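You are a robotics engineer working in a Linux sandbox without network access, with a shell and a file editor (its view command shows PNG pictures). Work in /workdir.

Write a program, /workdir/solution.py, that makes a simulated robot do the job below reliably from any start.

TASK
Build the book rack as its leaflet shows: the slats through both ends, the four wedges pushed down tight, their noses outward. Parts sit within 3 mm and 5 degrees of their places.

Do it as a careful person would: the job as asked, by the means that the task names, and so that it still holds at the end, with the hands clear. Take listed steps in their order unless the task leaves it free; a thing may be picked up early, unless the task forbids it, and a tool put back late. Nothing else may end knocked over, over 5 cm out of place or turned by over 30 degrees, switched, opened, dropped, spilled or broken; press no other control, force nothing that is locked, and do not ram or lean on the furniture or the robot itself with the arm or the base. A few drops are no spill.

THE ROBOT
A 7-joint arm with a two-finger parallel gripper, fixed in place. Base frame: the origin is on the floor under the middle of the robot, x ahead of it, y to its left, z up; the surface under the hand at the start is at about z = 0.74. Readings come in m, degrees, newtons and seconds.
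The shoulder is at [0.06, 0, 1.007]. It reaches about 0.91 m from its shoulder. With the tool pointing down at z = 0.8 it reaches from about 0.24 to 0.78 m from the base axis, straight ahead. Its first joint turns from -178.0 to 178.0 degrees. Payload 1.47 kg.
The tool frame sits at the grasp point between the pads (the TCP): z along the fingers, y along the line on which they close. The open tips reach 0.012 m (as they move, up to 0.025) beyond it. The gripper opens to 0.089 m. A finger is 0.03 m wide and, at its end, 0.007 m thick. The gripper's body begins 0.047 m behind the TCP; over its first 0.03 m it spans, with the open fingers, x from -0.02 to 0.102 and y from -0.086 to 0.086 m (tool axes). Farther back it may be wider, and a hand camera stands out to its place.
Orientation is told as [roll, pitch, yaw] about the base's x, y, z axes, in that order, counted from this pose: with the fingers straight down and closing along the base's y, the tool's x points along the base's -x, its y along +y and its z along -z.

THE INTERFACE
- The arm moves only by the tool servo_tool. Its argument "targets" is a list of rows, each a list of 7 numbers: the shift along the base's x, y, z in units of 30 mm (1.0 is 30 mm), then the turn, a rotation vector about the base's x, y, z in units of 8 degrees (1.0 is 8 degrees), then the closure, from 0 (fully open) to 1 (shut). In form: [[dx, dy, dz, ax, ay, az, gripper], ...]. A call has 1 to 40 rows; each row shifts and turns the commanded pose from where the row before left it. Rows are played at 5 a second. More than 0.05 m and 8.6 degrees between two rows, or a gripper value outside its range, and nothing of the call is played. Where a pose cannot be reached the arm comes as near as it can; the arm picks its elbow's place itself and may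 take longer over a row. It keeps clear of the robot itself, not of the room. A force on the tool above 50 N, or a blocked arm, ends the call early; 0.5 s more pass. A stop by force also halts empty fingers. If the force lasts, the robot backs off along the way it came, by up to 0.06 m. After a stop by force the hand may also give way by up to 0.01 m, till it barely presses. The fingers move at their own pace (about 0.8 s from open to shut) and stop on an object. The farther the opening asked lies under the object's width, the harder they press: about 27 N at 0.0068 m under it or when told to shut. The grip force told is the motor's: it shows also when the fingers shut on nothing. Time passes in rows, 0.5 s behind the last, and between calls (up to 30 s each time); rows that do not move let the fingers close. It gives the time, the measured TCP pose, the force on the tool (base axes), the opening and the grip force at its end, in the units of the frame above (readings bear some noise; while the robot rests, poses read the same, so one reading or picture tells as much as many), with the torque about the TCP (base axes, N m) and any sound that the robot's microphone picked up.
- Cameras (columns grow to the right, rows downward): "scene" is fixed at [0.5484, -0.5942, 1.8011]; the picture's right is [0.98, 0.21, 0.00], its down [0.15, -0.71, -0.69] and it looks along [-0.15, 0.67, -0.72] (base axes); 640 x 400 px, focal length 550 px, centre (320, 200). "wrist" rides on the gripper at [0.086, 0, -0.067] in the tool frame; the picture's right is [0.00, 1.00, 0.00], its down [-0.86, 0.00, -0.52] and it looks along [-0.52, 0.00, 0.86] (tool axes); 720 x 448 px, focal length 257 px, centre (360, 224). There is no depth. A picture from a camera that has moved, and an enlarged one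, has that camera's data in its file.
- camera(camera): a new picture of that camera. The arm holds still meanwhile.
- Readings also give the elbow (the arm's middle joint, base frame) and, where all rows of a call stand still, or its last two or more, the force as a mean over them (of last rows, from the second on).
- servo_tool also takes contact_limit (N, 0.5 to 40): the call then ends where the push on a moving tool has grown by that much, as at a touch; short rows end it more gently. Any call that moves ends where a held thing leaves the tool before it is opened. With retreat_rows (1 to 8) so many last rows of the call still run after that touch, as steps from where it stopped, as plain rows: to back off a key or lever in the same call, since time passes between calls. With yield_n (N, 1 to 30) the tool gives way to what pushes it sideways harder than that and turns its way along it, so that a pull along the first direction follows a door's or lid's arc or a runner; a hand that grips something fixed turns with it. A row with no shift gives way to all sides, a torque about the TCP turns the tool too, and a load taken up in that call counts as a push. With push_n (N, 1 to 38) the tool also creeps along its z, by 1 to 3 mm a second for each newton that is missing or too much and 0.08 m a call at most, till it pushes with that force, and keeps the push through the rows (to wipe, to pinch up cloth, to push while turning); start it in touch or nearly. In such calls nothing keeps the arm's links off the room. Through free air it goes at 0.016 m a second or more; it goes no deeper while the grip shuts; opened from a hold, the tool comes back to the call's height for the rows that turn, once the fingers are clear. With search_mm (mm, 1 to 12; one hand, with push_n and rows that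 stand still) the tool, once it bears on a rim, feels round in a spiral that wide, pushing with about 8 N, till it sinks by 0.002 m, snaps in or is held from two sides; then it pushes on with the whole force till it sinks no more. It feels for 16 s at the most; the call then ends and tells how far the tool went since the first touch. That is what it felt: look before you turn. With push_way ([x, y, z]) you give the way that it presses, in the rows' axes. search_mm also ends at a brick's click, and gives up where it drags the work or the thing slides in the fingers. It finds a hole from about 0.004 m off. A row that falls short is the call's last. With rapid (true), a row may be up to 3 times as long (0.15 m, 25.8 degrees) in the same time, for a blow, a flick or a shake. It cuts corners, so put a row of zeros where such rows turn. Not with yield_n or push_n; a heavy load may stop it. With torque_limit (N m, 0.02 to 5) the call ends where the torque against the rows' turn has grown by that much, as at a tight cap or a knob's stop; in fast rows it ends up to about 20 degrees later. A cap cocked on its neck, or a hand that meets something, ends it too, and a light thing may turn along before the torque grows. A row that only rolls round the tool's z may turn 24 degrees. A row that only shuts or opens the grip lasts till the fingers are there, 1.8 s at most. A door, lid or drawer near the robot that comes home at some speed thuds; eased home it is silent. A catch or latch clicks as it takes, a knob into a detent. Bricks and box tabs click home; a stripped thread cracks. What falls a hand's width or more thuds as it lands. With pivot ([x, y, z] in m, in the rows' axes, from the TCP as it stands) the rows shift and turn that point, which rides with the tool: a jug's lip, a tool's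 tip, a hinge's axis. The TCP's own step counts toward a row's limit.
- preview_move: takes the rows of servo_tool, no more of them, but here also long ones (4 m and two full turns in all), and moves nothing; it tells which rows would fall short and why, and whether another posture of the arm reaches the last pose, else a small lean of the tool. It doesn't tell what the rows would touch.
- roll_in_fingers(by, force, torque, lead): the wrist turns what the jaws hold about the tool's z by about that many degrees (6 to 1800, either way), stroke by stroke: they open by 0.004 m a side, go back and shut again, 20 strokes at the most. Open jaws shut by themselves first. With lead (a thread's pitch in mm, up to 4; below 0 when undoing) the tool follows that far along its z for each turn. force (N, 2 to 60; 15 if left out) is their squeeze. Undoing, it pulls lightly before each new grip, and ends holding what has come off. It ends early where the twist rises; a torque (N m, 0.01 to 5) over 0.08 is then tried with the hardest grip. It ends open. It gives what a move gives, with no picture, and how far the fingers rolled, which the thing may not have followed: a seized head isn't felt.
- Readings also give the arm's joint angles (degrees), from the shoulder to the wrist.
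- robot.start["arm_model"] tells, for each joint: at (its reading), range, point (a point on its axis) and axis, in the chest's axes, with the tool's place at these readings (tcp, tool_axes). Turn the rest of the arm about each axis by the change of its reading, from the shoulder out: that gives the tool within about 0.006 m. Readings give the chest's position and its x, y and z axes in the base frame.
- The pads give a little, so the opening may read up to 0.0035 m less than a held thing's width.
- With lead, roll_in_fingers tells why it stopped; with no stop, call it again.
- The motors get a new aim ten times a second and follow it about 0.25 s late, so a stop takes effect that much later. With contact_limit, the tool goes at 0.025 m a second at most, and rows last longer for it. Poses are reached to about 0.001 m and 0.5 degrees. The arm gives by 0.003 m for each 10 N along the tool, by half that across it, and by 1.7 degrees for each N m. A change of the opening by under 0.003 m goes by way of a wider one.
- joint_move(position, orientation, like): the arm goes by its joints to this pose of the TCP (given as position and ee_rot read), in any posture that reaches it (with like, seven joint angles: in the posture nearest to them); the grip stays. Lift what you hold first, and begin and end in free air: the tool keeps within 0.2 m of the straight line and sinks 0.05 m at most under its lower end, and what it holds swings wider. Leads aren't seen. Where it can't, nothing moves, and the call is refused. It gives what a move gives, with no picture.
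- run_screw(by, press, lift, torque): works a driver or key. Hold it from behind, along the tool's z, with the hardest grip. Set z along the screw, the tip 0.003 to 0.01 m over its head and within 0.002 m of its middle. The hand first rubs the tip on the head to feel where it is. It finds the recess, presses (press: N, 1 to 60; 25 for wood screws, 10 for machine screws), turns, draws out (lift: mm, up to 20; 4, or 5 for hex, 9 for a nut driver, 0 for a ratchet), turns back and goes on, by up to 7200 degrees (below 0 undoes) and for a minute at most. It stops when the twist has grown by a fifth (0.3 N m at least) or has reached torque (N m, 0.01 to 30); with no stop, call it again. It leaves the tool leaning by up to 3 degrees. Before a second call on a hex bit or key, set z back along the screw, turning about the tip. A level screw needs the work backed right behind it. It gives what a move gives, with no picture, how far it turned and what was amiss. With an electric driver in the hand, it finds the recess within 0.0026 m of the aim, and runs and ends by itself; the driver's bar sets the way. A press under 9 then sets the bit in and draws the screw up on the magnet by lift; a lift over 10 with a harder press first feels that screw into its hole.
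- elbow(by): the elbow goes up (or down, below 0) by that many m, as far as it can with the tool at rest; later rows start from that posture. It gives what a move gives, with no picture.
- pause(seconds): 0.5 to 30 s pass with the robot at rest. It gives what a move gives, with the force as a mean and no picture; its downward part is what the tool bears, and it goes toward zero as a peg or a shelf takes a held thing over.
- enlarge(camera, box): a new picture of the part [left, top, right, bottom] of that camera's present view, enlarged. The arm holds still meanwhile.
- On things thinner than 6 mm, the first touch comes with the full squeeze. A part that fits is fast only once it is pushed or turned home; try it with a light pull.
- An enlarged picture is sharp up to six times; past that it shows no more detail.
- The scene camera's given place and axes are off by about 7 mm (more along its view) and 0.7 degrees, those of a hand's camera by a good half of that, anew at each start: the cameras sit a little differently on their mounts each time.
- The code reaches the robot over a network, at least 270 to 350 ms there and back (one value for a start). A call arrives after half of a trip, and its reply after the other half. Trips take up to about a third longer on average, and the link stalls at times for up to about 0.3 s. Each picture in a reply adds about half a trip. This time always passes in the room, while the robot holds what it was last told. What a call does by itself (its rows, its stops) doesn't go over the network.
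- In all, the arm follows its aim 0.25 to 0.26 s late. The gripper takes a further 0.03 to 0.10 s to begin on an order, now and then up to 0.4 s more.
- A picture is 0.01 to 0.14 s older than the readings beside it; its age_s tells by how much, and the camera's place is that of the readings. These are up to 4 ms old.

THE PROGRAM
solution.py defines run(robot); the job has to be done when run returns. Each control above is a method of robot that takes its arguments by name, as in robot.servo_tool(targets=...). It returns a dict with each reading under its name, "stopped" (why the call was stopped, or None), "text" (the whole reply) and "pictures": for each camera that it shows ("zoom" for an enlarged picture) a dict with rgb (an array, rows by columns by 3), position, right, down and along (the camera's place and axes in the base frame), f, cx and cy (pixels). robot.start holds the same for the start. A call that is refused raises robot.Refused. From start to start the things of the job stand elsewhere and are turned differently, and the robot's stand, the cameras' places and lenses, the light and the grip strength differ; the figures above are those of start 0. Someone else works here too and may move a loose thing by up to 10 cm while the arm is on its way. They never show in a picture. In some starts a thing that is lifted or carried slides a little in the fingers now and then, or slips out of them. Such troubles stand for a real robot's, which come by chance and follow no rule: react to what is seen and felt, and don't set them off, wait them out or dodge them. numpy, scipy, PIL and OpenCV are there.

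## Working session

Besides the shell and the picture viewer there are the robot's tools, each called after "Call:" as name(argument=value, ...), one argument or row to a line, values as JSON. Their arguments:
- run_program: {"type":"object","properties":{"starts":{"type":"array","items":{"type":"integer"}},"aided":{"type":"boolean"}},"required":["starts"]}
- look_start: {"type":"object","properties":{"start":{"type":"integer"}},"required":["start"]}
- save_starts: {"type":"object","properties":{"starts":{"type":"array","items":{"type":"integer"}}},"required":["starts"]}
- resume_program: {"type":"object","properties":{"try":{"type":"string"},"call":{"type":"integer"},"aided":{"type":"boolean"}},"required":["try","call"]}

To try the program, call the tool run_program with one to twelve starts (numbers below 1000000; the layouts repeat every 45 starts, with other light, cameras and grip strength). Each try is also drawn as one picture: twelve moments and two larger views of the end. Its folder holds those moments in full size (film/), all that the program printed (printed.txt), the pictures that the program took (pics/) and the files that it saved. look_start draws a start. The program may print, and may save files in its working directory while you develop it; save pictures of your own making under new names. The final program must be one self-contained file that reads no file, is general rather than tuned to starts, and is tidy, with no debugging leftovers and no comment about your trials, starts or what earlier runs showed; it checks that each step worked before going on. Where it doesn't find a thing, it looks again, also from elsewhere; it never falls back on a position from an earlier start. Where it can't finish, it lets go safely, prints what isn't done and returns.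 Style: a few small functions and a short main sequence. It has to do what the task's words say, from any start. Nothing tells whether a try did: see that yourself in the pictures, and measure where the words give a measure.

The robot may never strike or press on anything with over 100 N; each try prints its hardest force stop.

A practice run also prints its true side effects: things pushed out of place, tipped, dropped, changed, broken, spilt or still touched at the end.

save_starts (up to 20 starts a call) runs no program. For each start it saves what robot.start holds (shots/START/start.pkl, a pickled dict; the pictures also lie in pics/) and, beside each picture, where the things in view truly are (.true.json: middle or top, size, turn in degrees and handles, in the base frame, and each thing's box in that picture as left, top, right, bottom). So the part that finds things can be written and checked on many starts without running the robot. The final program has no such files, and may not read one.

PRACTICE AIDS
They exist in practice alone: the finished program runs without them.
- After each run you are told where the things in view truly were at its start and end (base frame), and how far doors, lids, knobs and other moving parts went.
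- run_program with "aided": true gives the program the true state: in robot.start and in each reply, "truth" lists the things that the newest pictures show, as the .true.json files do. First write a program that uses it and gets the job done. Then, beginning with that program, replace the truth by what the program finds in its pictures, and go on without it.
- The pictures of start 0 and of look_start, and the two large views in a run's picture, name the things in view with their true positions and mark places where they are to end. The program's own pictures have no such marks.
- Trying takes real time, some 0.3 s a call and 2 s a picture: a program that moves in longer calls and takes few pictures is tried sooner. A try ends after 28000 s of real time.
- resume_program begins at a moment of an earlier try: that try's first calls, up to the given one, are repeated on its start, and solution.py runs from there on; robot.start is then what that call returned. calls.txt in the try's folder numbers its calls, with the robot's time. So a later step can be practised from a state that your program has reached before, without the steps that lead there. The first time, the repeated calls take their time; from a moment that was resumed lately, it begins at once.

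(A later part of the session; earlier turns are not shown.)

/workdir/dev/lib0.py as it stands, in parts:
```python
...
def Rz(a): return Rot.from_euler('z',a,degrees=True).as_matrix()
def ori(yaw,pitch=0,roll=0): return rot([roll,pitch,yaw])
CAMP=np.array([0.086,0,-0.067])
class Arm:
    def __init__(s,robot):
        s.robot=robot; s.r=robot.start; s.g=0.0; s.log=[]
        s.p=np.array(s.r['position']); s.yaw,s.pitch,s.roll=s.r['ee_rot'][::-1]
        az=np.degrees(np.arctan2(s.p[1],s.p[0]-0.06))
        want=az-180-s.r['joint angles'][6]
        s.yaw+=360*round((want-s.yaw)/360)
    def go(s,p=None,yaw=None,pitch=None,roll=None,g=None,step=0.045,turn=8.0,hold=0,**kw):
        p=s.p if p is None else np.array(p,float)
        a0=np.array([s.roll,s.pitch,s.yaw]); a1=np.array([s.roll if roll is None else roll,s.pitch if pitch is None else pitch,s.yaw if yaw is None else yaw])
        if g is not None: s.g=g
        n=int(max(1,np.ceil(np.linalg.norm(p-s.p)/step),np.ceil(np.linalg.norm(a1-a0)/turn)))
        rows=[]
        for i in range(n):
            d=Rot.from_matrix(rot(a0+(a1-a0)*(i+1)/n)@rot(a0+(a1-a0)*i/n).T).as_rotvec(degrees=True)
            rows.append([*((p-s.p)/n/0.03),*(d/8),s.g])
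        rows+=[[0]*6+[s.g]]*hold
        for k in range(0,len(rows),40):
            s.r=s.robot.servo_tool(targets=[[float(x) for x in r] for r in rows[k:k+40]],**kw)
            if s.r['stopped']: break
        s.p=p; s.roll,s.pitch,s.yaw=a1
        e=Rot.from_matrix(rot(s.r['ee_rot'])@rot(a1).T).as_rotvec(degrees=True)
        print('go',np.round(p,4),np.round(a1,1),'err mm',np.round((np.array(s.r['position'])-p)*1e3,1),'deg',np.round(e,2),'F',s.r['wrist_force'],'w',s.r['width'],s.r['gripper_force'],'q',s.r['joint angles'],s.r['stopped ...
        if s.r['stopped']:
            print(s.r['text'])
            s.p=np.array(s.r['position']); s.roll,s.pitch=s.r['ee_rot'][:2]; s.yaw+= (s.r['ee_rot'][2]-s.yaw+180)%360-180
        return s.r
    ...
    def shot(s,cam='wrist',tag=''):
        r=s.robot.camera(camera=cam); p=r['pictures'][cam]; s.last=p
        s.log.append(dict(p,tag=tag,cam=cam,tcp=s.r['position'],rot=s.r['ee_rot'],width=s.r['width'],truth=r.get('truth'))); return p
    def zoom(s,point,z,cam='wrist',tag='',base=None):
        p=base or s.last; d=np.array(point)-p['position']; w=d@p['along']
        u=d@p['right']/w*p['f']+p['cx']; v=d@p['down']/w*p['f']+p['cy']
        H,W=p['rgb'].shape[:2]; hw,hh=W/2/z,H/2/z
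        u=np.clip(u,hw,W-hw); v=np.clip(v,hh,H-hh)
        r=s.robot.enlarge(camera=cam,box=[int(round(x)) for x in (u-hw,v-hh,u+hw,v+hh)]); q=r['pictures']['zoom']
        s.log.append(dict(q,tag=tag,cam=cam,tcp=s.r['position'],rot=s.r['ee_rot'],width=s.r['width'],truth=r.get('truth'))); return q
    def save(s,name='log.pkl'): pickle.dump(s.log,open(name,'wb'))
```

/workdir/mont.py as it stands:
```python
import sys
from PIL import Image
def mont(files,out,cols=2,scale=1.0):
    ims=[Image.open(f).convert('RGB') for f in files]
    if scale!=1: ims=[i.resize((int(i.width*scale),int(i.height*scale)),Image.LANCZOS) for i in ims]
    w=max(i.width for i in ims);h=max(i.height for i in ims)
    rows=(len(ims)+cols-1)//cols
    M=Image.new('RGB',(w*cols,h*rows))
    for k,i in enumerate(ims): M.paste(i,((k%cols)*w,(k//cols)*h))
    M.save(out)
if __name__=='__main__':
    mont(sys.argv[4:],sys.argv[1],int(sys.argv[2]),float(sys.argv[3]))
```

```bash
cd /workdir; python3 mont.py /tmp/m.png 3 0.85 runs/005_start1/pics/*zoom.png runs/005_start1/pics/001_wrist.png
```

```text
Traceback (most recent call last):
  File "/workdir/mont.py", line 12, in <module>
    mont(sys.argv[4:],sys.argv[1],int(sys.argv[2]),float(sys.argv[3]))
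    ~~~~^^^^^^^^^^^^^^^^^^^^^^^^^^^^^^^^^^^^^^^^^^^^^^^^^^^^^^^^^^^^^^
  File "/workdir/mont.py", line 4, in mont
    ims=[Image.open(f).convert('RGB') for f in files]
         ~~~~~~~~~~^^^
FileNotFoundError: [Errno 2] No such file or directory: 'runs/005_start1/pics/001_wrist.png'
```

View /tmp/m.png

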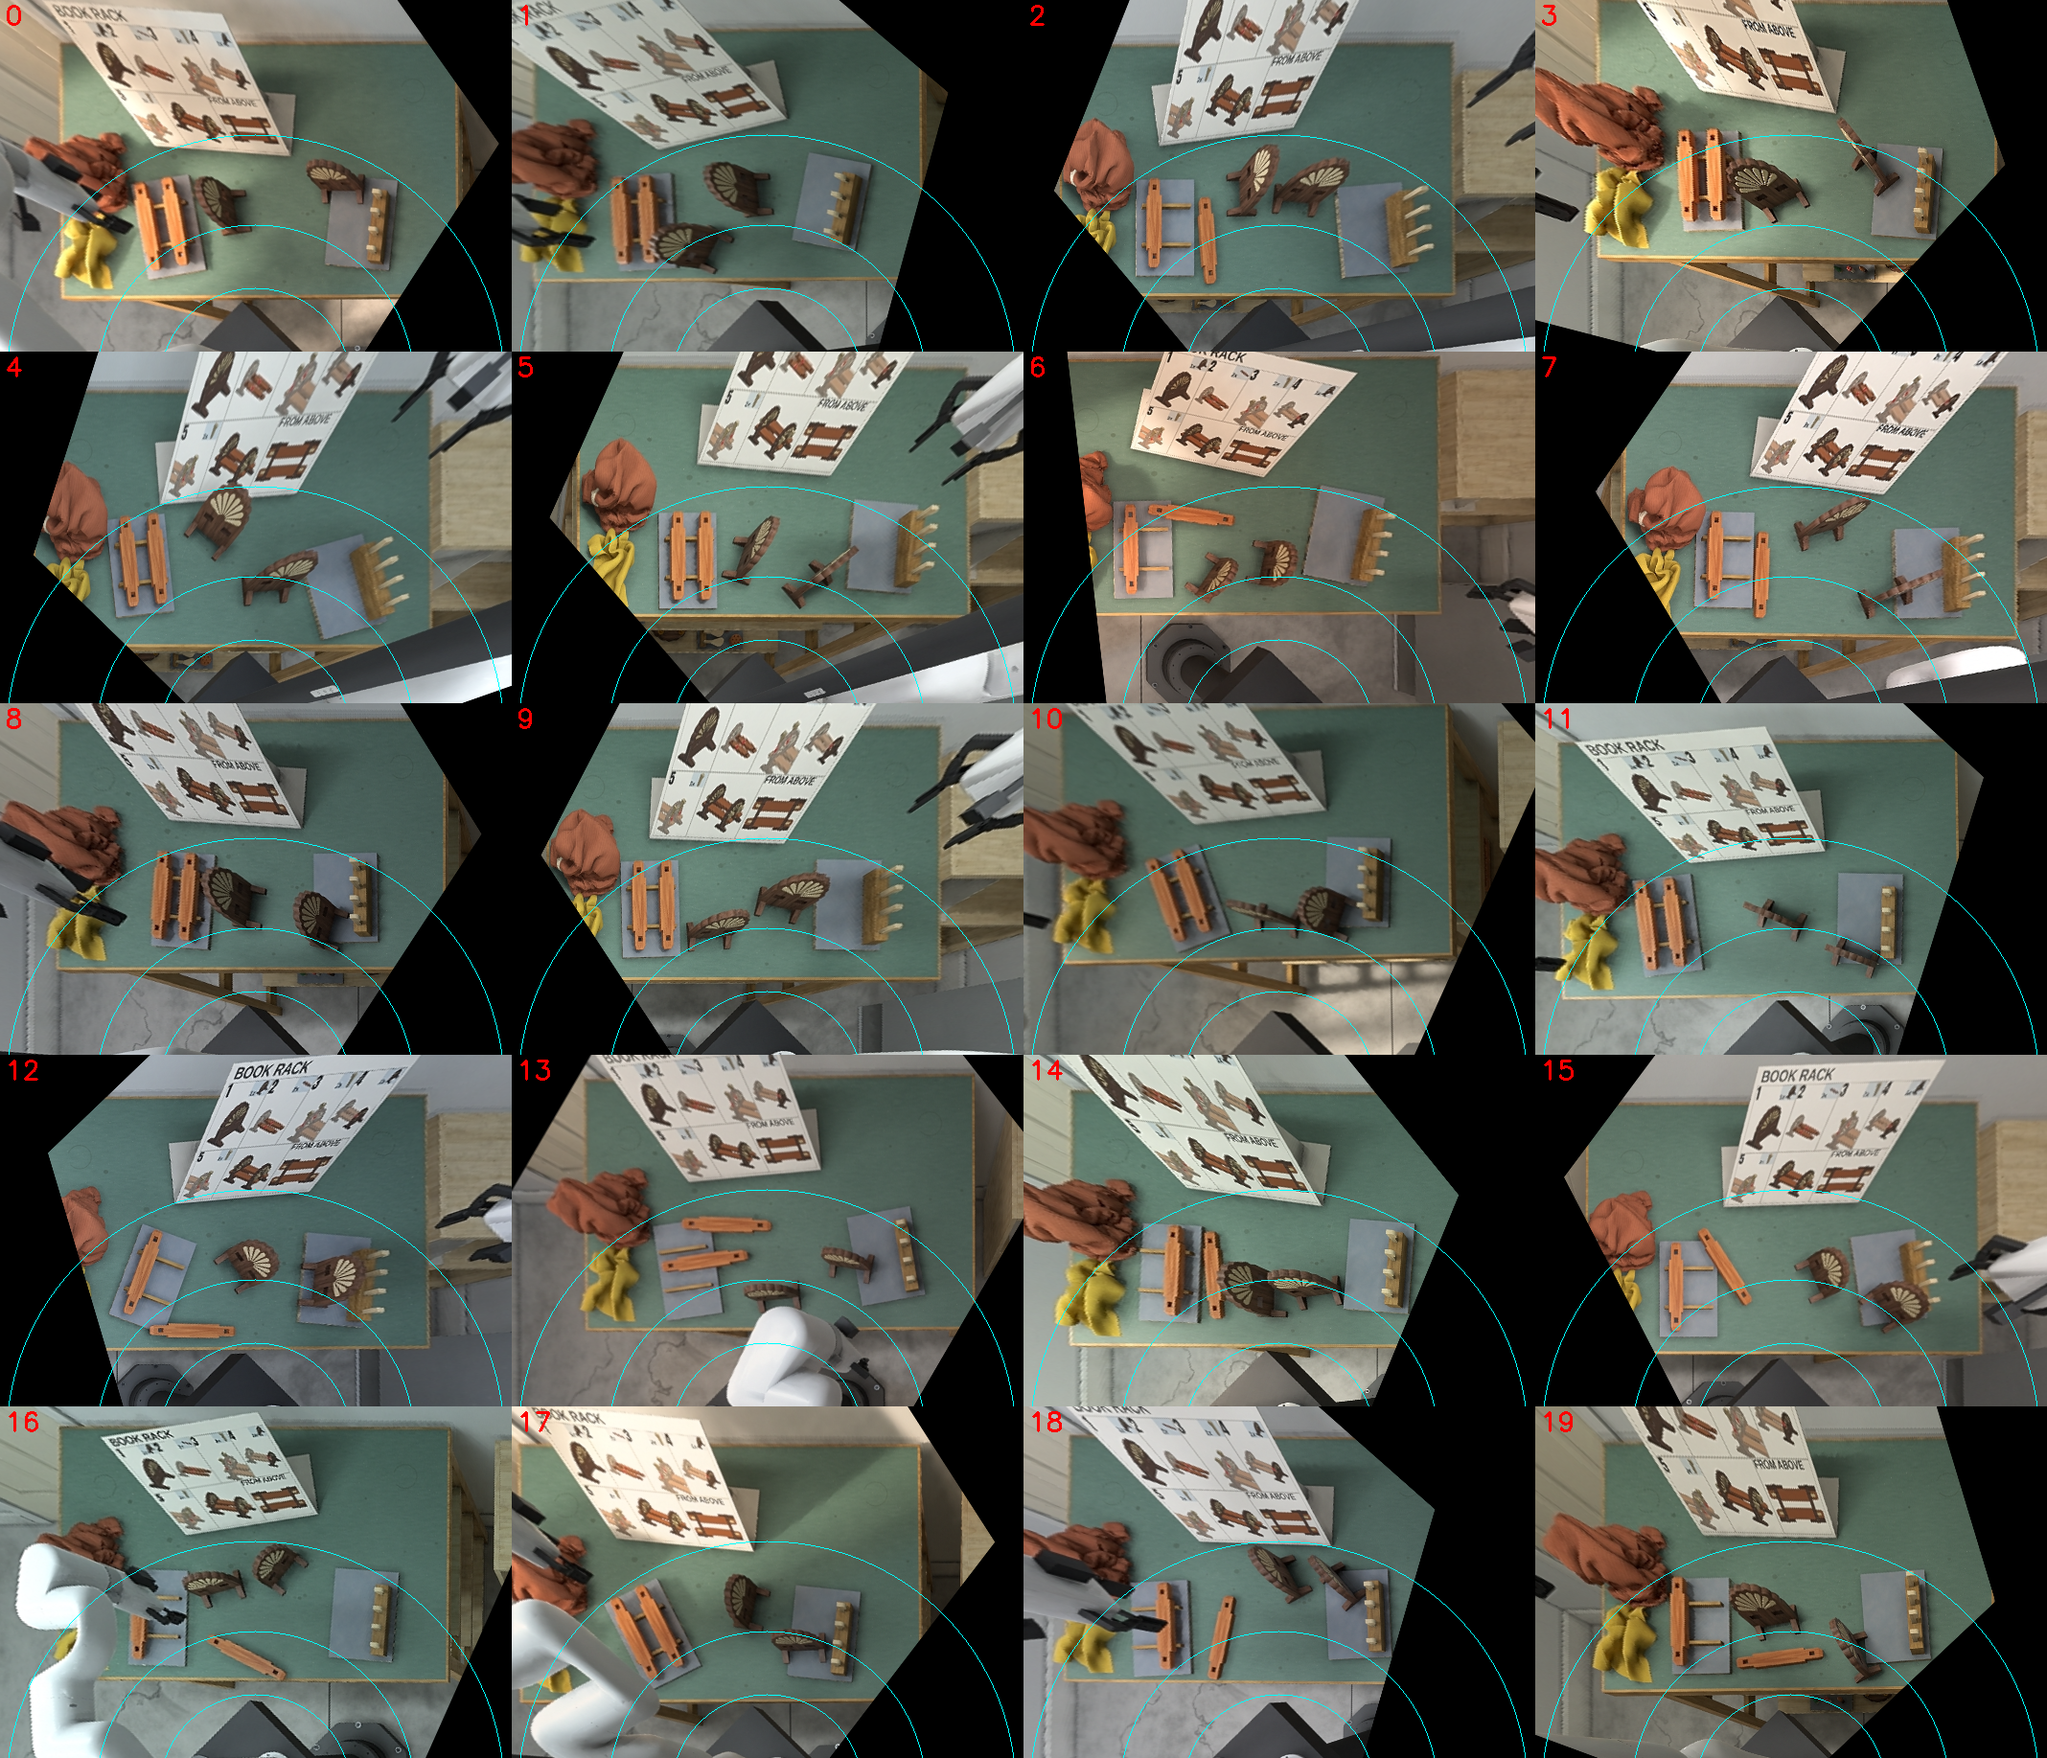

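```bash
cd /workdir; rm /tmp/m.png; ls runs/005_start1/pics/*.png | xargs -n1 basename | tr '\n' ' '; python3 mont.py /tmp/m.png 3 0.85 runs/005_start1/pics/*zoom.png $(ls runs/005_start1/pics/*wrist.png | sed -n 2p)
```

```text
000_scene.png 000_wrist.png 006_wrist.png 007_zoom.png 012_wrist.png 013_zoom.png 018_wrist.png 019_zoom.png 024_wrist.png 025_zoom.png 030_wrist.png 031_zoom.png 036_wrist.png 037_zoom.png 042_wrist.png 043_zoom.png 048_wrist.png 049_zoom.png 
```

View /tmp/m.png

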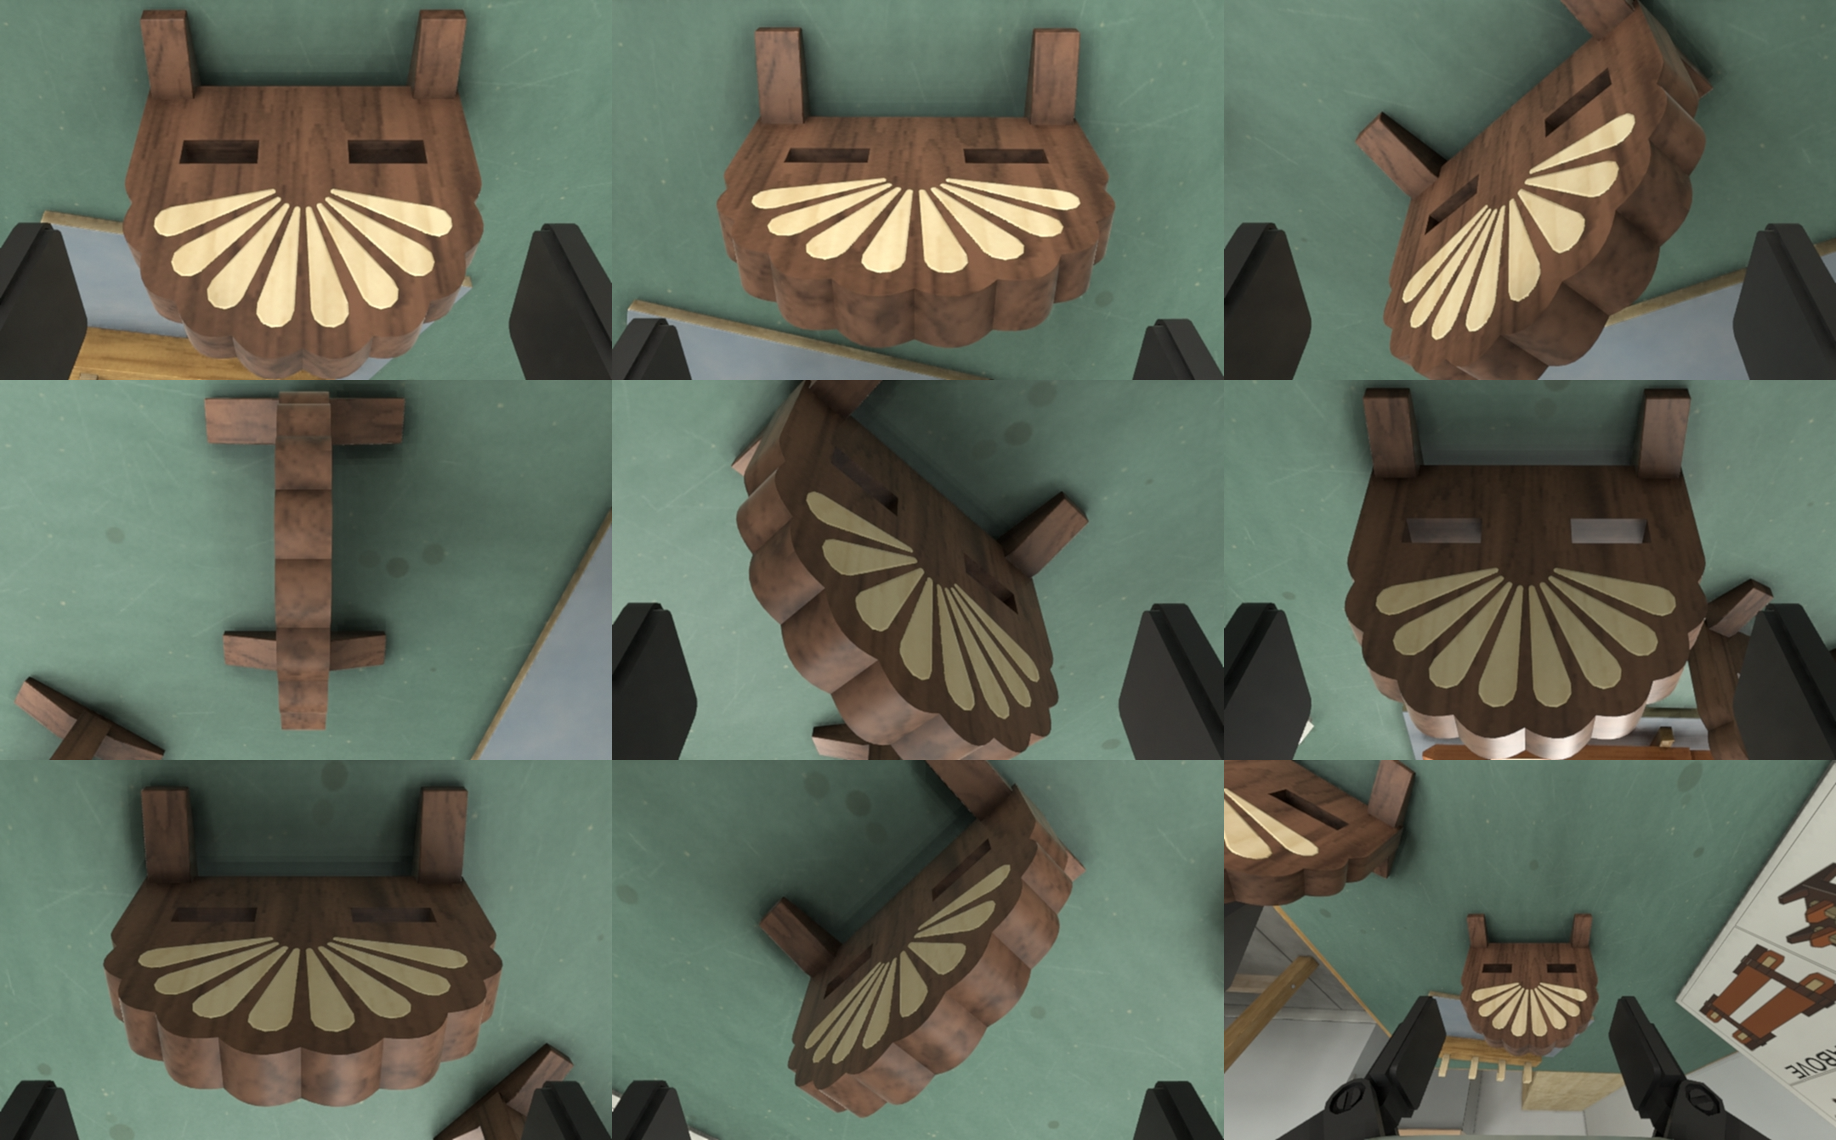

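```bash
cd /workdir; cat > dev/tabcal.py <<'EOF'
import pickle,numpy as np,cv2,sys
from scipy.spatial.transform import Rotation as Rot
from scipy.optimize import least_squares
def camRT(p,x):
    R=np.array([p['right'],p['down'],p['along']]).T
    U,_,Vt=np.linalg.svd(R); R=U@Vt
    return R@Rot.from_rotvec(x[3:6]).as_matrix(), p['position']+R@x[:3]
def proj(p,x,P):
    R,t=camRT(p,x); c=(P-t)@R
    n=c[...,:2]/c[...,2:]
    if len(x)>7: n=n*(1+x[7]+x[8]*(n**2).sum(-1,keepdims=True))
    return n*p['f']+[p['cx'],p['cy']], c[...,2]
def back(p,x,uv,z):
    R,t=camRT(p,x); n=(uv-[p['cx'],p['cy']])/p['f']
    if len(x)>7:
        m=n.copy()
        for _ in range(4): m=n/(1+x[7]+x[8]*(m**2).sum(-1,keepdims=True))
        n=m
    d=np.c_[n,np.ones(len(n))]@R.T
    return t+d*((z-t[2])/d[:,2])[:,None]
def rect(p,x,c,half=0.3,res=0.0005):
    g=np.arange(-half,half,res); X,Y=np.meshgrid(c[0]+g,c[1]+g)
    uv,w=proj(p,x,np.stack([X,Y,np.full_like(X,0.74+x[6])],-1))
    uv=(uv-0.5).astype('f4'); uv[w<0.02]=-100
    im=cv2.remap(p['rgb'],uv[...,0],uv[...,1],cv2.INTER_CUBIC).astype('f4')
    m=(im[...,1]>im[...,0]*1.15)&(im[...,1]>im[...,2]*1.03)&(w/p['f']<0.0012)&(im[...,1]>40)
    m=cv2.erode(m.astype('u1'),np.ones((15,15)))
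    L=np.log(im.mean(-1).clip(1)); 
    return (cv2.GaussianBlur(L,(0,0),1.2)-cv2.GaussianBlur(L,(0,0),4)),m,X,Y
def calib(log,c,verbose=True,full=True):
    x=np.zeros(9 if full else 7)
    for it,S in enumerate([30,6,3]):
        rs=[rect(p,x,c) for p in log]; M=[]; h=30
        for i in range(len(log)):
            for j in range(i+1,len(log)):
                if np.allclose(log[i]['position'],log[j]['position'],atol=2e-3): continue
                a,ma,X,Y=rs[i]; b,mb,_,_=rs[j]; both=ma&mb
                for r in range(70,len(a)-70,45):
                    for q in range(70,len(a)-70,45):
                        if not both[r-h:r+h+1,q-h:q+h+1].all(): continue
                        s=cv2.matchTemplate(b[r-h-S:r+h+S+1,q-h-S:q+h+S+1],a[r-h:r+h+1,q-h:q+h+1],cv2.TM_CCOEFF_NORMED)
                        k=np.unravel_index(s.argmax(),s.shape)
                        if s[k]<0.55 or min(k)==0 or max(k)==2*S: continue
                        dy=k[0]-S+0.5*(s[k[0]-1,k[1]]-s[k[0]+1,k[1]])/(s[k[0]-1,k[1]]-2*s[k]+s[k[0]+1,k[1]])
                        dx=k[1]-S+0.5*(s[k[0],k[1]-1]-s[k[0],k[1]+1])/(s[k[0],k[1]-1]-2*s[k]+s[k[0],k[1]+1])
                        P=np.array([X[r,q],Y[r,q],0.74+x[6]])
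                        M.append([i,j,*proj(log[i],x,P)[0],*proj(log[j],x,P+[dx*5e-4,dy*5e-4,0])[0]])
        M=np.array(M)
        def res(x):
            A=np.zeros((len(M),3));B=A.copy()
            for i,p in enumerate(log):
                k=M[:,0]==i; A[k]=back(p,x,M[k,2:4],0.74+x[6])
                k=M[:,1]==i; B[k]=back(p,x,M[k,4:6],0.74+x[6])
            return ((A-B)[:,:2]*1e3).ravel()
        s=least_squares(res,x,loss='cauchy',f_scale=[1.5,0.3,0.2][it],x_scale=1e-3); x=s.x
        r=s.fun.reshape(-1,2)
        if verbose: print(len(M),'t mm',np.round(x[:3]*1e3,2),'rot deg',np.round(np.degrees(x[3:6]),3),'dz',np.round(x[6]*1e3,2),x[7:].round(4),'med',np.median(np.abs(r),0).round(3))
    if verbose:
        for i in range(len(log)):
            rr=np.r_[r[M[:,0]==i],-r[M[:,1]==i]]
            if len(rr): print(i,len(rr),np.median(rr,0).round(2),end=' | ')
        print()
    return x
if __name__=='__main__':
    log=pickle.load(open(sys.argv[1],'rb'))
    calib(log,[0.4,0.445]); x=calib(log,[0.4,0.445],full=False); print(list(x))
EOF
time python3 dev/tabcal.py runs/005_start1/log.pkl;  python3 dev/tabcal.py runs/004_start11/log.pkl
```

```text
1353 t mm [ 2.62 -1.18 -1.9 ] rot deg [ 0.086 -0.421  0.107] dz 1.37 [-0.0004 -0.0003] med [0.168 0.131]
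1350 t mm [ 2.68 -1.16 -2.05] rot deg [ 0.09  -0.435  0.133] dz 1.36 [0.0001 0.0003] med [0.163 0.111]
1345 t mm [ 2.67 -1.11 -2.09] rot deg [ 0.098 -0.435  0.145] dz 1.39 [0.0003 0.0008] med [0.161 0.106]
0 287 [-0.11 -0.01] | 1 33 [-0.42  0.09] | 2 336 [0.28 0.01] | 3 14 [0.15 0.02] | 4 322 [-0.06 -0.05] | 5 30 [ 0.07 -0.04] | 6 121 [-0.08  0.06] | 7 127 [-0.07  0.07] | 8 286 [0.06 0.  ] | 9 19 [ 0.06 -0.07] | 10 347 [0.07 0.18] | 11 17 [-0.01  0.36] | 12 363 [ 0.03 -0.19] | 13 8 [0.02 0.02] | 14 265 [-0.13 -0.03] | 15 115 [-0.15  0.05] | 
1353 t mm [ 2.62 -1.18 -2.04] rot deg [ 0.086 -0.421  0.108] dz 1.36 [] med [0.171 0.13 ]
1347 t mm [ 2.68 -1.18 -2.01] rot deg [ 0.086 -0.436  0.135] dz 1.36 [] med [0.161 0.113]
1361 t mm [ 2.68 -1.14 -1.98] rot deg [ 0.091 -0.438  0.147] dz 1.4 [] med [0.159 0.11 ]
0 288 [-0.11 -0.01] | 1 33 [-0.42  0.09] | 2 339 [0.28 0.01] | 3 14 [0.15 0.02] | 4 326 [-0.06 -0.05] | 5 30 [ 0.11 -0.06] | 6 121 [-0.07  0.07] | 7 127 [-0.08  0.07] | 8 286 [ 0.06 -0.  ] | 9 19 [ 0.07 -0.06] | 10 355 [0.07 0.18] | 11 17 [-0.01  0.37] | 12 371 [ 0.03 -0.19] | 13 8 [0.01 0.03] | 14 268 [-0.13 -0.03] | 15 120 [-0.15  0.05] | 
[np.float64(0.002682114468114776), np.float64(-0.0011366517510125506), np.float64(-0.001984543673253839), np.float64(0.0015936770416877094), np.float64(-0.0076363416304201445), np.float64(0.00255732184025791), np.float64(0.0013956039443186806)]
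353 t mm [-2.83  0.59  0.39] rot deg [-0.007 -0.285  0.147] dz 0.47 [0.0035 0.0019] med [0.104 0.141]
312 t mm [-2.85  0.54  0.36] rot deg [-0.01  -0.286  0.163] dz 0.41 [0.0039 0.0018] med [0.115 0.119]
321 t mm [-2.9   0.5   0.22] rot deg [-0.021 -0.277  0.158] dz 0.43 [0.0045 0.0018] med [0.114 0.115]
0 88 [0.2  0.16] | 1 69 [0.09 0.11] | 2 93 [-0.17 -0.13] | 3 36 [-0.13 -0.15] | 4 105 [-0.07 -0.04] | 5 20 [ 0.01 -0.08] | 6 56 [0.05 0.01] | 7 11 [-0.01 -0.04] | 8 16 [0.21 0.12] | 10 3 [ 0.14 -0.4 ] | 12 49 [-0.03 -0.07] | 13 5 [ 0.06 -0.05] | 14 67 [0.03 0.  ] | 15 24 [-0.02  0.17] | 
353 t mm [-2.88  0.63  1.59] rot deg [ 0.006 -0.27   0.111] dz 0.48 [] med [0.104 0.15 ]
309 t mm [-2.81  0.62  1.54] rot deg [ 0.008 -0.289  0.146] dz 0.45 [] med [0.119 0.143]
299 t mm [-2.91  0.62  1.64] rot deg [ 0.005 -0.262  0.11 ] dz 0.47 [] med [0.119 0.136]
0 93 [0.22 0.19] | 1 53 [0.05 0.15] | 2 99 [-0.14 -0.16] | 3 34 [-0.13 -0.18] | 4 112 [-0.07 -0.03] | 5 17 [-0.   -0.14] | 6 44 [0.11 0.02] | 7 6 [0.   0.02] | 8 23 [0.18 0.12] | 10 1 [ 0.06 -0.19] | 12 27 [-0.12 -0.04] | 13 5 [ 0.01 -0.  ] | 14 64 [-0.01 -0.01] | 15 20 [0.   0.16] | 
[np.float64(-0.002913616968916845), np.float64(0.0006210935570525809), np.float64(0.0016434625635297956), np.float64(9.34942377872253e-05), np.float64(-0.004571975606778525), np.float64(0.0019123422478344416), np.float64(0.0004730198062938146)]
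real	0m26.622s
user	0m25.865s
sys	0m3.190s
```

```bash
cd /workdir; cat > solution.py <<'EOF'
import sys,os
sys.path.insert(0,'/workdir/dev')
from lib0 import *
def run(robot):
    a=Arm(robot)
    def visit(c,dist,yaw,down,pitch,zooms,tag):
        a.go([a.p[0],a.p[1],max(a.p[2],0.95)])
        d=Rz(yaw)@np.array([np.cos(np.radians(down)),0,-np.sin(np.radians(down))])
        t=np.array(c)-dist*d-ori(yaw,pitch)@CAMP
        a.go([t[0],t[1],max(t[2],0.95)],yaw,pitch)
        a.go(t,hold=2)
        a.shot(tag=tag)
        for z in zooms: a.zoom(c,z,tag=tag)
    s=np.array([0.064,0.661,0.773]); e=Rz(48)[:,0]
    visit(s,0.2,-42,65,0,[1.5],'slat')
    visit(s+e*0.105,0.17,-42,75,0,[5],'slat')
    visit(s+e*0.105,0.19,-42,40,-10,[5],'slat')
    visit(s+e*0.105,0.17,-132,50,0,[5],'slat')
    w=np.array([0.553,0.177,0.80])
    visit(w,0.17,-236,55,0,[5],'wedge')
    visit(w,0.17,-146,45,0,[5],'wedge')
    visit(w,0.17,-56,55,0,[5],'wedge')
    a.go([0.553,0.177,0.9],-236,0)
    for g in (0.25,0.5,0.75,1.0,0.6):
        a.go(g=g,hold=4); a.shot(tag='fing')
    a.go([0.553,0.177,0.817],hold=2); a.shot(tag='pre')
    a.go(g=1.0,hold=4); a.shot(tag='held')
    a.go([0.553,0.177,0.9],step=0.01); a.shot(tag='held'); a.zoom(a.p-[0,0,0.03],3,tag='held')
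    a.go([0.33,0.27,0.9]); 
    a.go([0.33,0.27,0.83],yaw=-146,roll=50)
    a.go([0.33,0.27,0.77],contact_limit=3)
    a.go(g=0.6,hold=3)
    a.go(a.p+[0,0,0.15]); a.go(roll=0,g=0)
    visit([0.33,0.27,0.745],0.2,-146,70,0,[3],'flat')
    print(a.log[-1]['truth'])
    w=[np.array(t['centre']) for t in a.log[-1]['truth']['things'] if t['name']=='wedge'] if isinstance(a.log[-1]['truth'],dict) else [np.array(t['centre']) for t in a.log[-1]['truth'] if t['name']=='wedge']
    w=min(w,key=lambda c:c[2])
    visit(w,0.16,-146,80,0,[4],'flat')
    visit(w,0.16,-56,80,0,[4],'flat')
    a.save()
EOF
sed -i "s/^        print('go'/        if s.verbose: print('go'/; s/s.g=0.0; s.log=\[\]/s.g=0.0; s.log=[]; s.verbose=True/" dev/lib0.py; echo "
    print('x'*1500)" >> solution.py
```

```text
(no output)
```

Call:
run_program(
  starts=[1],
  aided=true,
)

```text
start 1: the program ran to its end; ended at 110 s after 74 calls; force stops 0; side effects: none; picture: runs/006_start1/film.png
truly, at the start (base frame, m): rack end middle [0.177, 0.428, 0.802], turned -74.0 degrees; rack end middle [0.4, 0.445, 0.802], turned -39.0 degrees; slat middle [0.064, 0.661, 0.767], turned 48.0 degrees; slat middle [0.127, 0.604, 0.767], turned 48.0 degrees; wedge middle [0.508, 0.146, 0.782], turned -56.0 degrees; wedge middle [0.553, 0.177, 0.782], turned -56.0 degrees; wedge middle [0.599, 0.207, 0.782], turned -56.0 degrees; wedge middle [0.645, 0.238, 0.782], turned -56.0 degrees; slat board middle [0.096, 0.633, 0.75], turned -42.0 degrees
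truly, at the end (base frame, m): rack end middle [0.177, 0.428, 0.802], turned -74.0 degrees; rack end middle [0.4, 0.445, 0.802], turned -39.0 degrees; slat middle [0.064, 0.661, 0.767], turned 48.0 degrees; slat middle [0.127, 0.604, 0.767], turned 48.0 degrees; wedge middle [0.508, 0.146, 0.782], turned -56.0 degrees; wedge middle [0.599, 0.207, 0.782], turned -56.0 degrees; wedge middle [0.645, 0.238, 0.782], turned -56.0 degrees; wedge board middle [0.553, 0.258, 0.759], turned -56.0 degrees
 w 0.0887 0.0 q [98.8, -60.9, -53.7, 148.3, -51.9, 74.3, 41.0] None []
go [0.4597 0.1134 0.95  ] [   0.    0. -146.] err mm [ 30.1 -78.2  -0.4] deg [ 5.53 -7.85 -0.08] F [0.6, 1.0, 1.0] w 0.0887 0.1 q [93.8, -65.1, -69.3, 129.7, -60.3, 79.3, 14.0] None []
go [0.4597 0.1134 0.8726] [   0.    0. -146.] err mm [ 29.5 -78.3   0.5] deg [ 5.33 -8.1  -0.11] F [-0.5, 1.5, -0.1] w 0.0887 0.1 q [94.3, -67.2, -79.8, 135.4, -69.7, 71.4, 16.6] None []
go [0.4597 0.1134 0.95  ] [   0.    0. -146.] err mm [ 29.7 -79.8  -0.5] deg [ 5.39 -8.19 -0.11] F [0.5, 0.0, 0.2] w 0.0887 0.2 q [93.4, -65.2, -69.2, 130.0, -60.5, 79.2, 14.0] None []
go [0.5406 0.0977 0.95  ] [  0.   0. -56.] err mm [ 29.3 -77.9  -0.7] deg [ 8.1   5.34 -0.01] F [-0.1, -0.4, -0.6] w 0.0887 0.1 q [117.8, -73.8, -75.8, 98.3, -61.9, 99.8, -82.3] None []
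go [0.5406 0.0977 0.8726] [  0.   0. -56.] err mm [ 29.8 -79.   -1.9] deg [ 8.02  5.28 -0.11] F [0.7, -0.7, 0.0] w 0.0887 0.0 q [115.9, -79.6, -82.2, 104.5, -68.5, 93.4, -81.6] None []
xxxxxxxxxxxxxxxxxxxxxxxxxxxxxxxxxxxxxxxxxxxxxxxxxxxxxxxxxxxxxxxxxxxxxxxxxxxxxxxxxxxxxxxxxxxxxxxxxxxxxxxxxxxxxxxxxxxxxxxxxxxxxxxxxxxxxxxxxxxxxxxxxxxxxxxxxxxxxxxxxxxxxxxxxxxxxxxxxxxxxxxxxxxxxxxxxxxxxxxxxxxxxxxxxxxxxxxxxxxxxxxxxxxxxxxxxxxxxxxxxxxxxxxxxxxxxxxxxxxxxxxxxxxxxxxxxxxxxxxxxxxxxxxxxxxxxxxxxxxxxxxxxxxxxxxxxxxxxxxxxxxxxxxxxxxxxxxxxxxxxxxxxxxxxxxxxxxxxxxxxxxxxxxxxxxxxxxxxxxxxxxxxxxxxxxxxxxxxxxxxxxxxxxxxxxxxxxxxxxxxxxxxxxxxxxxxxxxxxxxxxxxxxxxxxxxxxxxxxxxxxxxxxxxxxxxxxxxxxxxxxxxxxxxxxxxxxxxxxxxxxxxxxxxxxxxxxxxxxxxxxxxxxxxxxxxxxxxxxxxxxxxxxxxxxxxxxxxxxxxxxxxxxxxxxxxxxxxxxxxxxxxxxxxxxxxxxxxxxxxxxxxxxxxxxxxxxxxxxxxxxxxxxxxxxxxxxxxxxxxxxxxxxxxxxxxxxxxxxxxxxxxxxxxxxxxxxxxxxxxxxxxxxxxxxxxxxxxxxxxxxxxxxxxxxxxxxxxxxxxxxxxxxxxxxxxxxxxxxxxxxxxxxxxxxxxxxxxxxxxxxxxxxxxxxxxxxxxxxxxxxxxxxxxxxxxxxxxxxxxxxxxxxxxxxxxxxxxxxxxxxxxxxxxxxxxxxxxxxxxxxxxxxxxxxxxxxxxxxxxxxxxxxxxxxxxxxxxxxxxxxxxxxxxxxxxxxxxxxxxxxxxxxxxxxxxxxxxxxxxxxxxxxxxxxxxxxxxxxxxxxxxxxxxxxxxxxxxxxxxxxxxxxxxxxxxxxxxxxxxxxxxxxxxxxxxxxxxxxxxxxxxxxxxxxxxxxxxxxxxxxxxxxxxxxxxxxxxxxxxxxxxxxxxxxxxxxxxxxxxxxxxxxxxxxxxxxxxxxxxxxxxxxxxxxxxxxxxxxxxxxxxxxxxxxxxxxxxxxxxxxxxxxxxxxxxxxxxxxxxxxxxxxxxxxxxxxxxxxxxxxxxxxxxxxxxxxxxxxxxxxxxxxxxxxxxxxxxxxxxxxxxxxxxxxxxxxxxxxxxxxxxxxxxxxxxxxxxxxxxxxxxxxxxxxxxxxxxxxxxxxxxxxxxxxxxxxxxxxxxxxxxxxxxxxxxxxxxxxxxxxxxxxxxxxxxxxxxxxxxxxxxxxxxxxxxxxxxxxxxxxxxxxxxxxxxxxxxxxxxxxxxxxxxxxxxxxxxxxxxxxxxxxxxxxxxxxxxxxxxxxxxxxxxxxxxxxxxxxxxxxxxxxxxxxxxxxxxxxxxxxxxxxxxxxxxxxxxxxxxxxxxxxxxxxxxxxxxxxxxxxxxxxxxxxxxxxxxxxxx
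```

```bash
cd /workdir; grep -v '^xxx' runs/006_start1/printed.txt | sed -n '22,45p' | cut -c1-200; python3 - <<'EOF'
import pickle,cv2,numpy as np
L=pickle.load(open('runs/006_start1/log.pkl','rb'))
print([(i,p['tag'],round(p['f']),p['width']) for i,p in enumerate(L)])
ims=[cv2.resize(L[i]['rgb'][...,::-1],None,fx=0.8,fy=0.8,interpolation=cv2.INTER_AREA) for i in [1,3,5,7,9,11,13,21,22]]
cv2.imwrite('/tmp/m.png',np.vstack([np.hstack(ims[i*3:i*3+3]) for i in range(3)]))
EOF
```

```text
go [0.553 0.177 0.9  ] [   0.    0. -236.] err mm [ 30.4 -78.7  -0.5] deg [-8.05 -5.41 -0.2 ] F [1.0, -0.8, -0.5] w 0.0889 0.0 q [66.6, 23.7, -58.1, 112.5, 14.2, 51.4, 59.1] None []
go [0.553 0.177 0.9  ] [   0.    0. -236.] err mm [ 30.4 -78.5  -0.7] deg [-8.05 -5.42 -0.1 ] F [0.0, 0.4, -1.6] w 0.067 0.0 q [66.6, 23.7, -58.1, 112.5, 14.2, 51.4, 58.9] None []
go [0.553 0.177 0.9  ] [   0.    0. -236.] err mm [ 30.4 -78.5  -0.7] deg [-8.05 -5.42 -0.1 ] F [-0.5, -0.4, 0.4] w 0.0446 0.1 q [66.6, 23.7, -58.1, 112.5, 14.2, 51.4, 58.9] None []
go [0.553 0.177 0.9  ] [   0.    0. -236.] err mm [ 30.4 -78.5  -0.7] deg [-8.05 -5.42 -0.1 ] F [-0.2, 0.4, 0.1] w 0.0221 0.1 q [66.6, 23.7, -58.1, 112.5, 14.2, 51.4, 58.9] None []
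go [0.553 0.177 0.9  ] [   0.    0. -236.] err mm [ 30.4 -78.5  -0.7] deg [-8.05 -5.42 -0.1 ] F [-0.6, 0.1, 0.6] w 0.0001 22.8 q [66.6, 23.7, -58.1, 112.5, 14.2, 51.4, 58.9] None []
go [0.553 0.177 0.9  ] [   0.    0. -236.] err mm [ 30.4 -78.5  -0.7] deg [-8.05 -5.42 -0.1 ] F [0.1, -1.1, -0.2] w 0.0361 0.1 q [66.6, 23.7, -58.1, 112.5, 14.2, 51.4, 58.9] None []
go [0.553 0.177 0.817] [   0.    0. -236.] err mm [ 30.4 -78.4  -0.6] deg [-8.05 -5.42 -0.1 ] F [0.1, -0.4, 0.3] w 0.0361 0.1 q [60.8, 32.5, -50.6, 116.0, 23.6, 41.3, 54.0] None []
go [0.553 0.177 0.817] [   0.    0. -236.] err mm [ 30.4 -78.3  -0.5] deg [-8.05 -5.42 -0.1 ] F [0.0, 0.3, -0.7] w 0.0 22.9 q [60.8, 32.4, -50.6, 116.0, 23.6, 41.3, 54.0] None []
go [0.553 0.177 0.9  ] [   0.    0. -236.] err mm [ 29.9 -78.9  -0.6] deg [-8.04 -5.42  0.  ] F [-0.6, 0.5, -0.3] w 0.0 22.3 q [66.9, 23.7, -58.5, 112.6, 14.3, 51.4, 58.7] None []
go [0.33 0.27 0.9 ] [   0.    0. -236.] err mm [ 29.  -78.4   0.3] deg [-8.02 -5.64 -0.08] F [0.0, 0.3, 0.8] w 0.0 23.1 q [90.0, -25.5, -49.6, 144.3, -34.1, 59.4, 119.0] None []
go [0.33 0.27 0.83] [  50.    0. -146.] err mm [ 30.1 -78.9  -1.5] deg [ 3.49 -5.15  7.57] F [0.3, 0.9, 0.5] w 0.0 22.5 q [114.3, 7.5, -56.3, 147.0, -54.9, 56.7, 62.0] None []
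go [0.33 0.27 0.77] [  50.    0. -146.] err mm [ 30.6 -78.2  -1.8] deg [ 3.54 -5.23  7.37] F [-0.3, -0.5, -0.3] w 0.0 22.6 q [107.6, 24.0, -49.7, 146.0, -50.0, 42.5, 65.0] None []
go [0.33 0.27 0.77] [  50.    0. -146.] err mm [ 31.1 -78.8  -1. ] deg [ 3.46 -5.29  7.37] F [0.5, -1.1, 3.1] w 0.0364 0.0 q [107.7, 23.9, -49.9, 146.1, -50.1, 42.6, 64.9] None []
go [0.33 0.27 0.92] [  50.    0. -146.] err mm [ 30.4 -78.7  -1.9] deg [ 3.78 -5.05  7.49] F [0.2, -0.3, 0.2] w 0.0362 0.1 q [114.7, -15.8, -51.8, 143.9, -60.1, 80.8, 57.5] None []
go [0.33 0.27 0.92] [   0.    0. -146.] err mm [ 30.3 -78.6  -0.8] deg [ 5.42 -8.05 -0.1 ] F [-0.2, -0.8, -0.1] w 0.0887 0.1 q [102.1, -57.6, -61.0, 148.0, -56.1, 68.9, 41.8] None []
go [0.33 0.27 0.95] [   0.    0. -146.] err mm [ 29.6 -78.8  -0.5] deg [ 5.39 -8.19 -0.11] F [-0.2, 0.0, -0.6] w 0.0887 0.1 q [101.3, -57.7, -56.2, 145.3, -51.9, 72.6, 40.2] None []
go [0.3154 0.2602 0.95  ] [   0.    0. -146.] err mm [ 30.  -79.   -0.4] deg [ 5.47 -8.13 -0.1 ] F [-0.7, -0.4, 0.0] w 0.0887 0.2 q [98.9, -60.8, -53.7, 148.0, -51.8, 74.5, 40.8] None []
go [0.3154 0.2602 0.8659] [   0.    0. -146.] err mm [ 28.8 -79.6  -0.6] deg [ 5.33 -8.1  -0.11] F [-0.8, 0.5, -0.7] w 0.0887 0.2 q [99.8, -57.6, -67.7, 155.4, -63.9, 62.2, 44.6] None []
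[{'name': 'rack end', 'centre': [0.177, 0.428, 0.802], 'size': [0.09, 0.135, 0.124], 'yaw': -74.0, 'tilt': 0, 'foot_top_z': [0.74, 0.864]}, {'name': 'rack end', 'centre': [0.4, 0.445, 0.802], 'size': 
go [0.3154 0.2602 0.95  ] [   0.    0. -146.] err mm [ 29.3 -78.5  -1.3] deg [ 5.53 -8.21 -0.1 ] F [-0.8, 0.5, 0.0] w 0.0887 0.0 q [98.8, -60.9, -53.7, 148.3, -51.9, 74.3, 41.0] None []
go [0.4597 0.1134 0.95  ] [   0.    0. -146.] err mm [ 30.1 -78.2  -0.4] deg [ 5.53 -7.85 -0.08] F [0.6, 1.0, 1.0] w 0.0887 0.1 q [93.8, -65.1, -69.3, 129.7, -60.3, 79.3, 14.0] None []
go [0.4597 0.1134 0.8726] [   0.    0. -146.] err mm [ 29.5 -78.3   0.5] deg [ 5.33 -8.1  -0.11] F [-0.5, 1.5, -0.1] w 0.0887 0.1 q [94.3, -67.2, -79.8, 135.4, -69.7, 71.4, 16.6] None []
go [0.4597 0.1134 0.95  ] [   0.    0. -146.] err mm [ 29.7 -79.8  -0.5] deg [ 5.39 -8.19 -0.11] F [0.5, 0.0, 0.2] w 0.0887 0.2 q [93.4, -65.2, -69.2, 130.0, -60.5, 79.2, 14.0] None []
go [0.5406 0.0977 0.95  ] [  0.   0. -56.] err mm [ 29.3 -77.9  -0.7] deg [ 8.1   5.34 -0.01] F [-0.1, -0.4, -0.6] w 0.0887 0.1 q [117.8, -73.8, -75.8, 98.3, -61.9, 99.8, -82.3] None []
[(0, 'slat', 257, 0.0889), (1, 'slat', 386, 0.0889), (2, 'slat', 257, 0.0889), (3, 'slat', 1281, 0.0889), (4, 'slat', 257, 0.0889), (5, 'slat', 1287, 0.0889), (6, 'slat', 257, 0.0889), (7, 'slat', 1281, 0.0889), (8, 'wedge', 257, 0.0889), (9, 'wedge', 1287, 0.0889), (10, 'wedge', 257, 0.0889), (11, 'wedge', 1287, 0.0889), (12, 'wedge', 257, 0.0889), (13, 'wedge', 1281, 0.0889), (14, 'fing', 257, 0.067), (15, 'fing', 257, 0.0446), (16, 'fing', 257, 0.0221), (17, 'fing', 257, 0.0001), (18, 'fing', 257, 0.0361), (19, 'pre', 257, 0.0361), (20, 'held', 257, 0.0), (21, 'held', 257, 0.0), (22, 'held', 772, 0.0), (23, 'flat', 257, 0.0887), (24, 'flat', 772, 0.0887), (25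, 'flat', 257, 0.0887), (26, 'flat', 1030, 0.0887), (27, 'flat', 257, 0.0887), (28, 'flat', 1030, 0.0887)]
```

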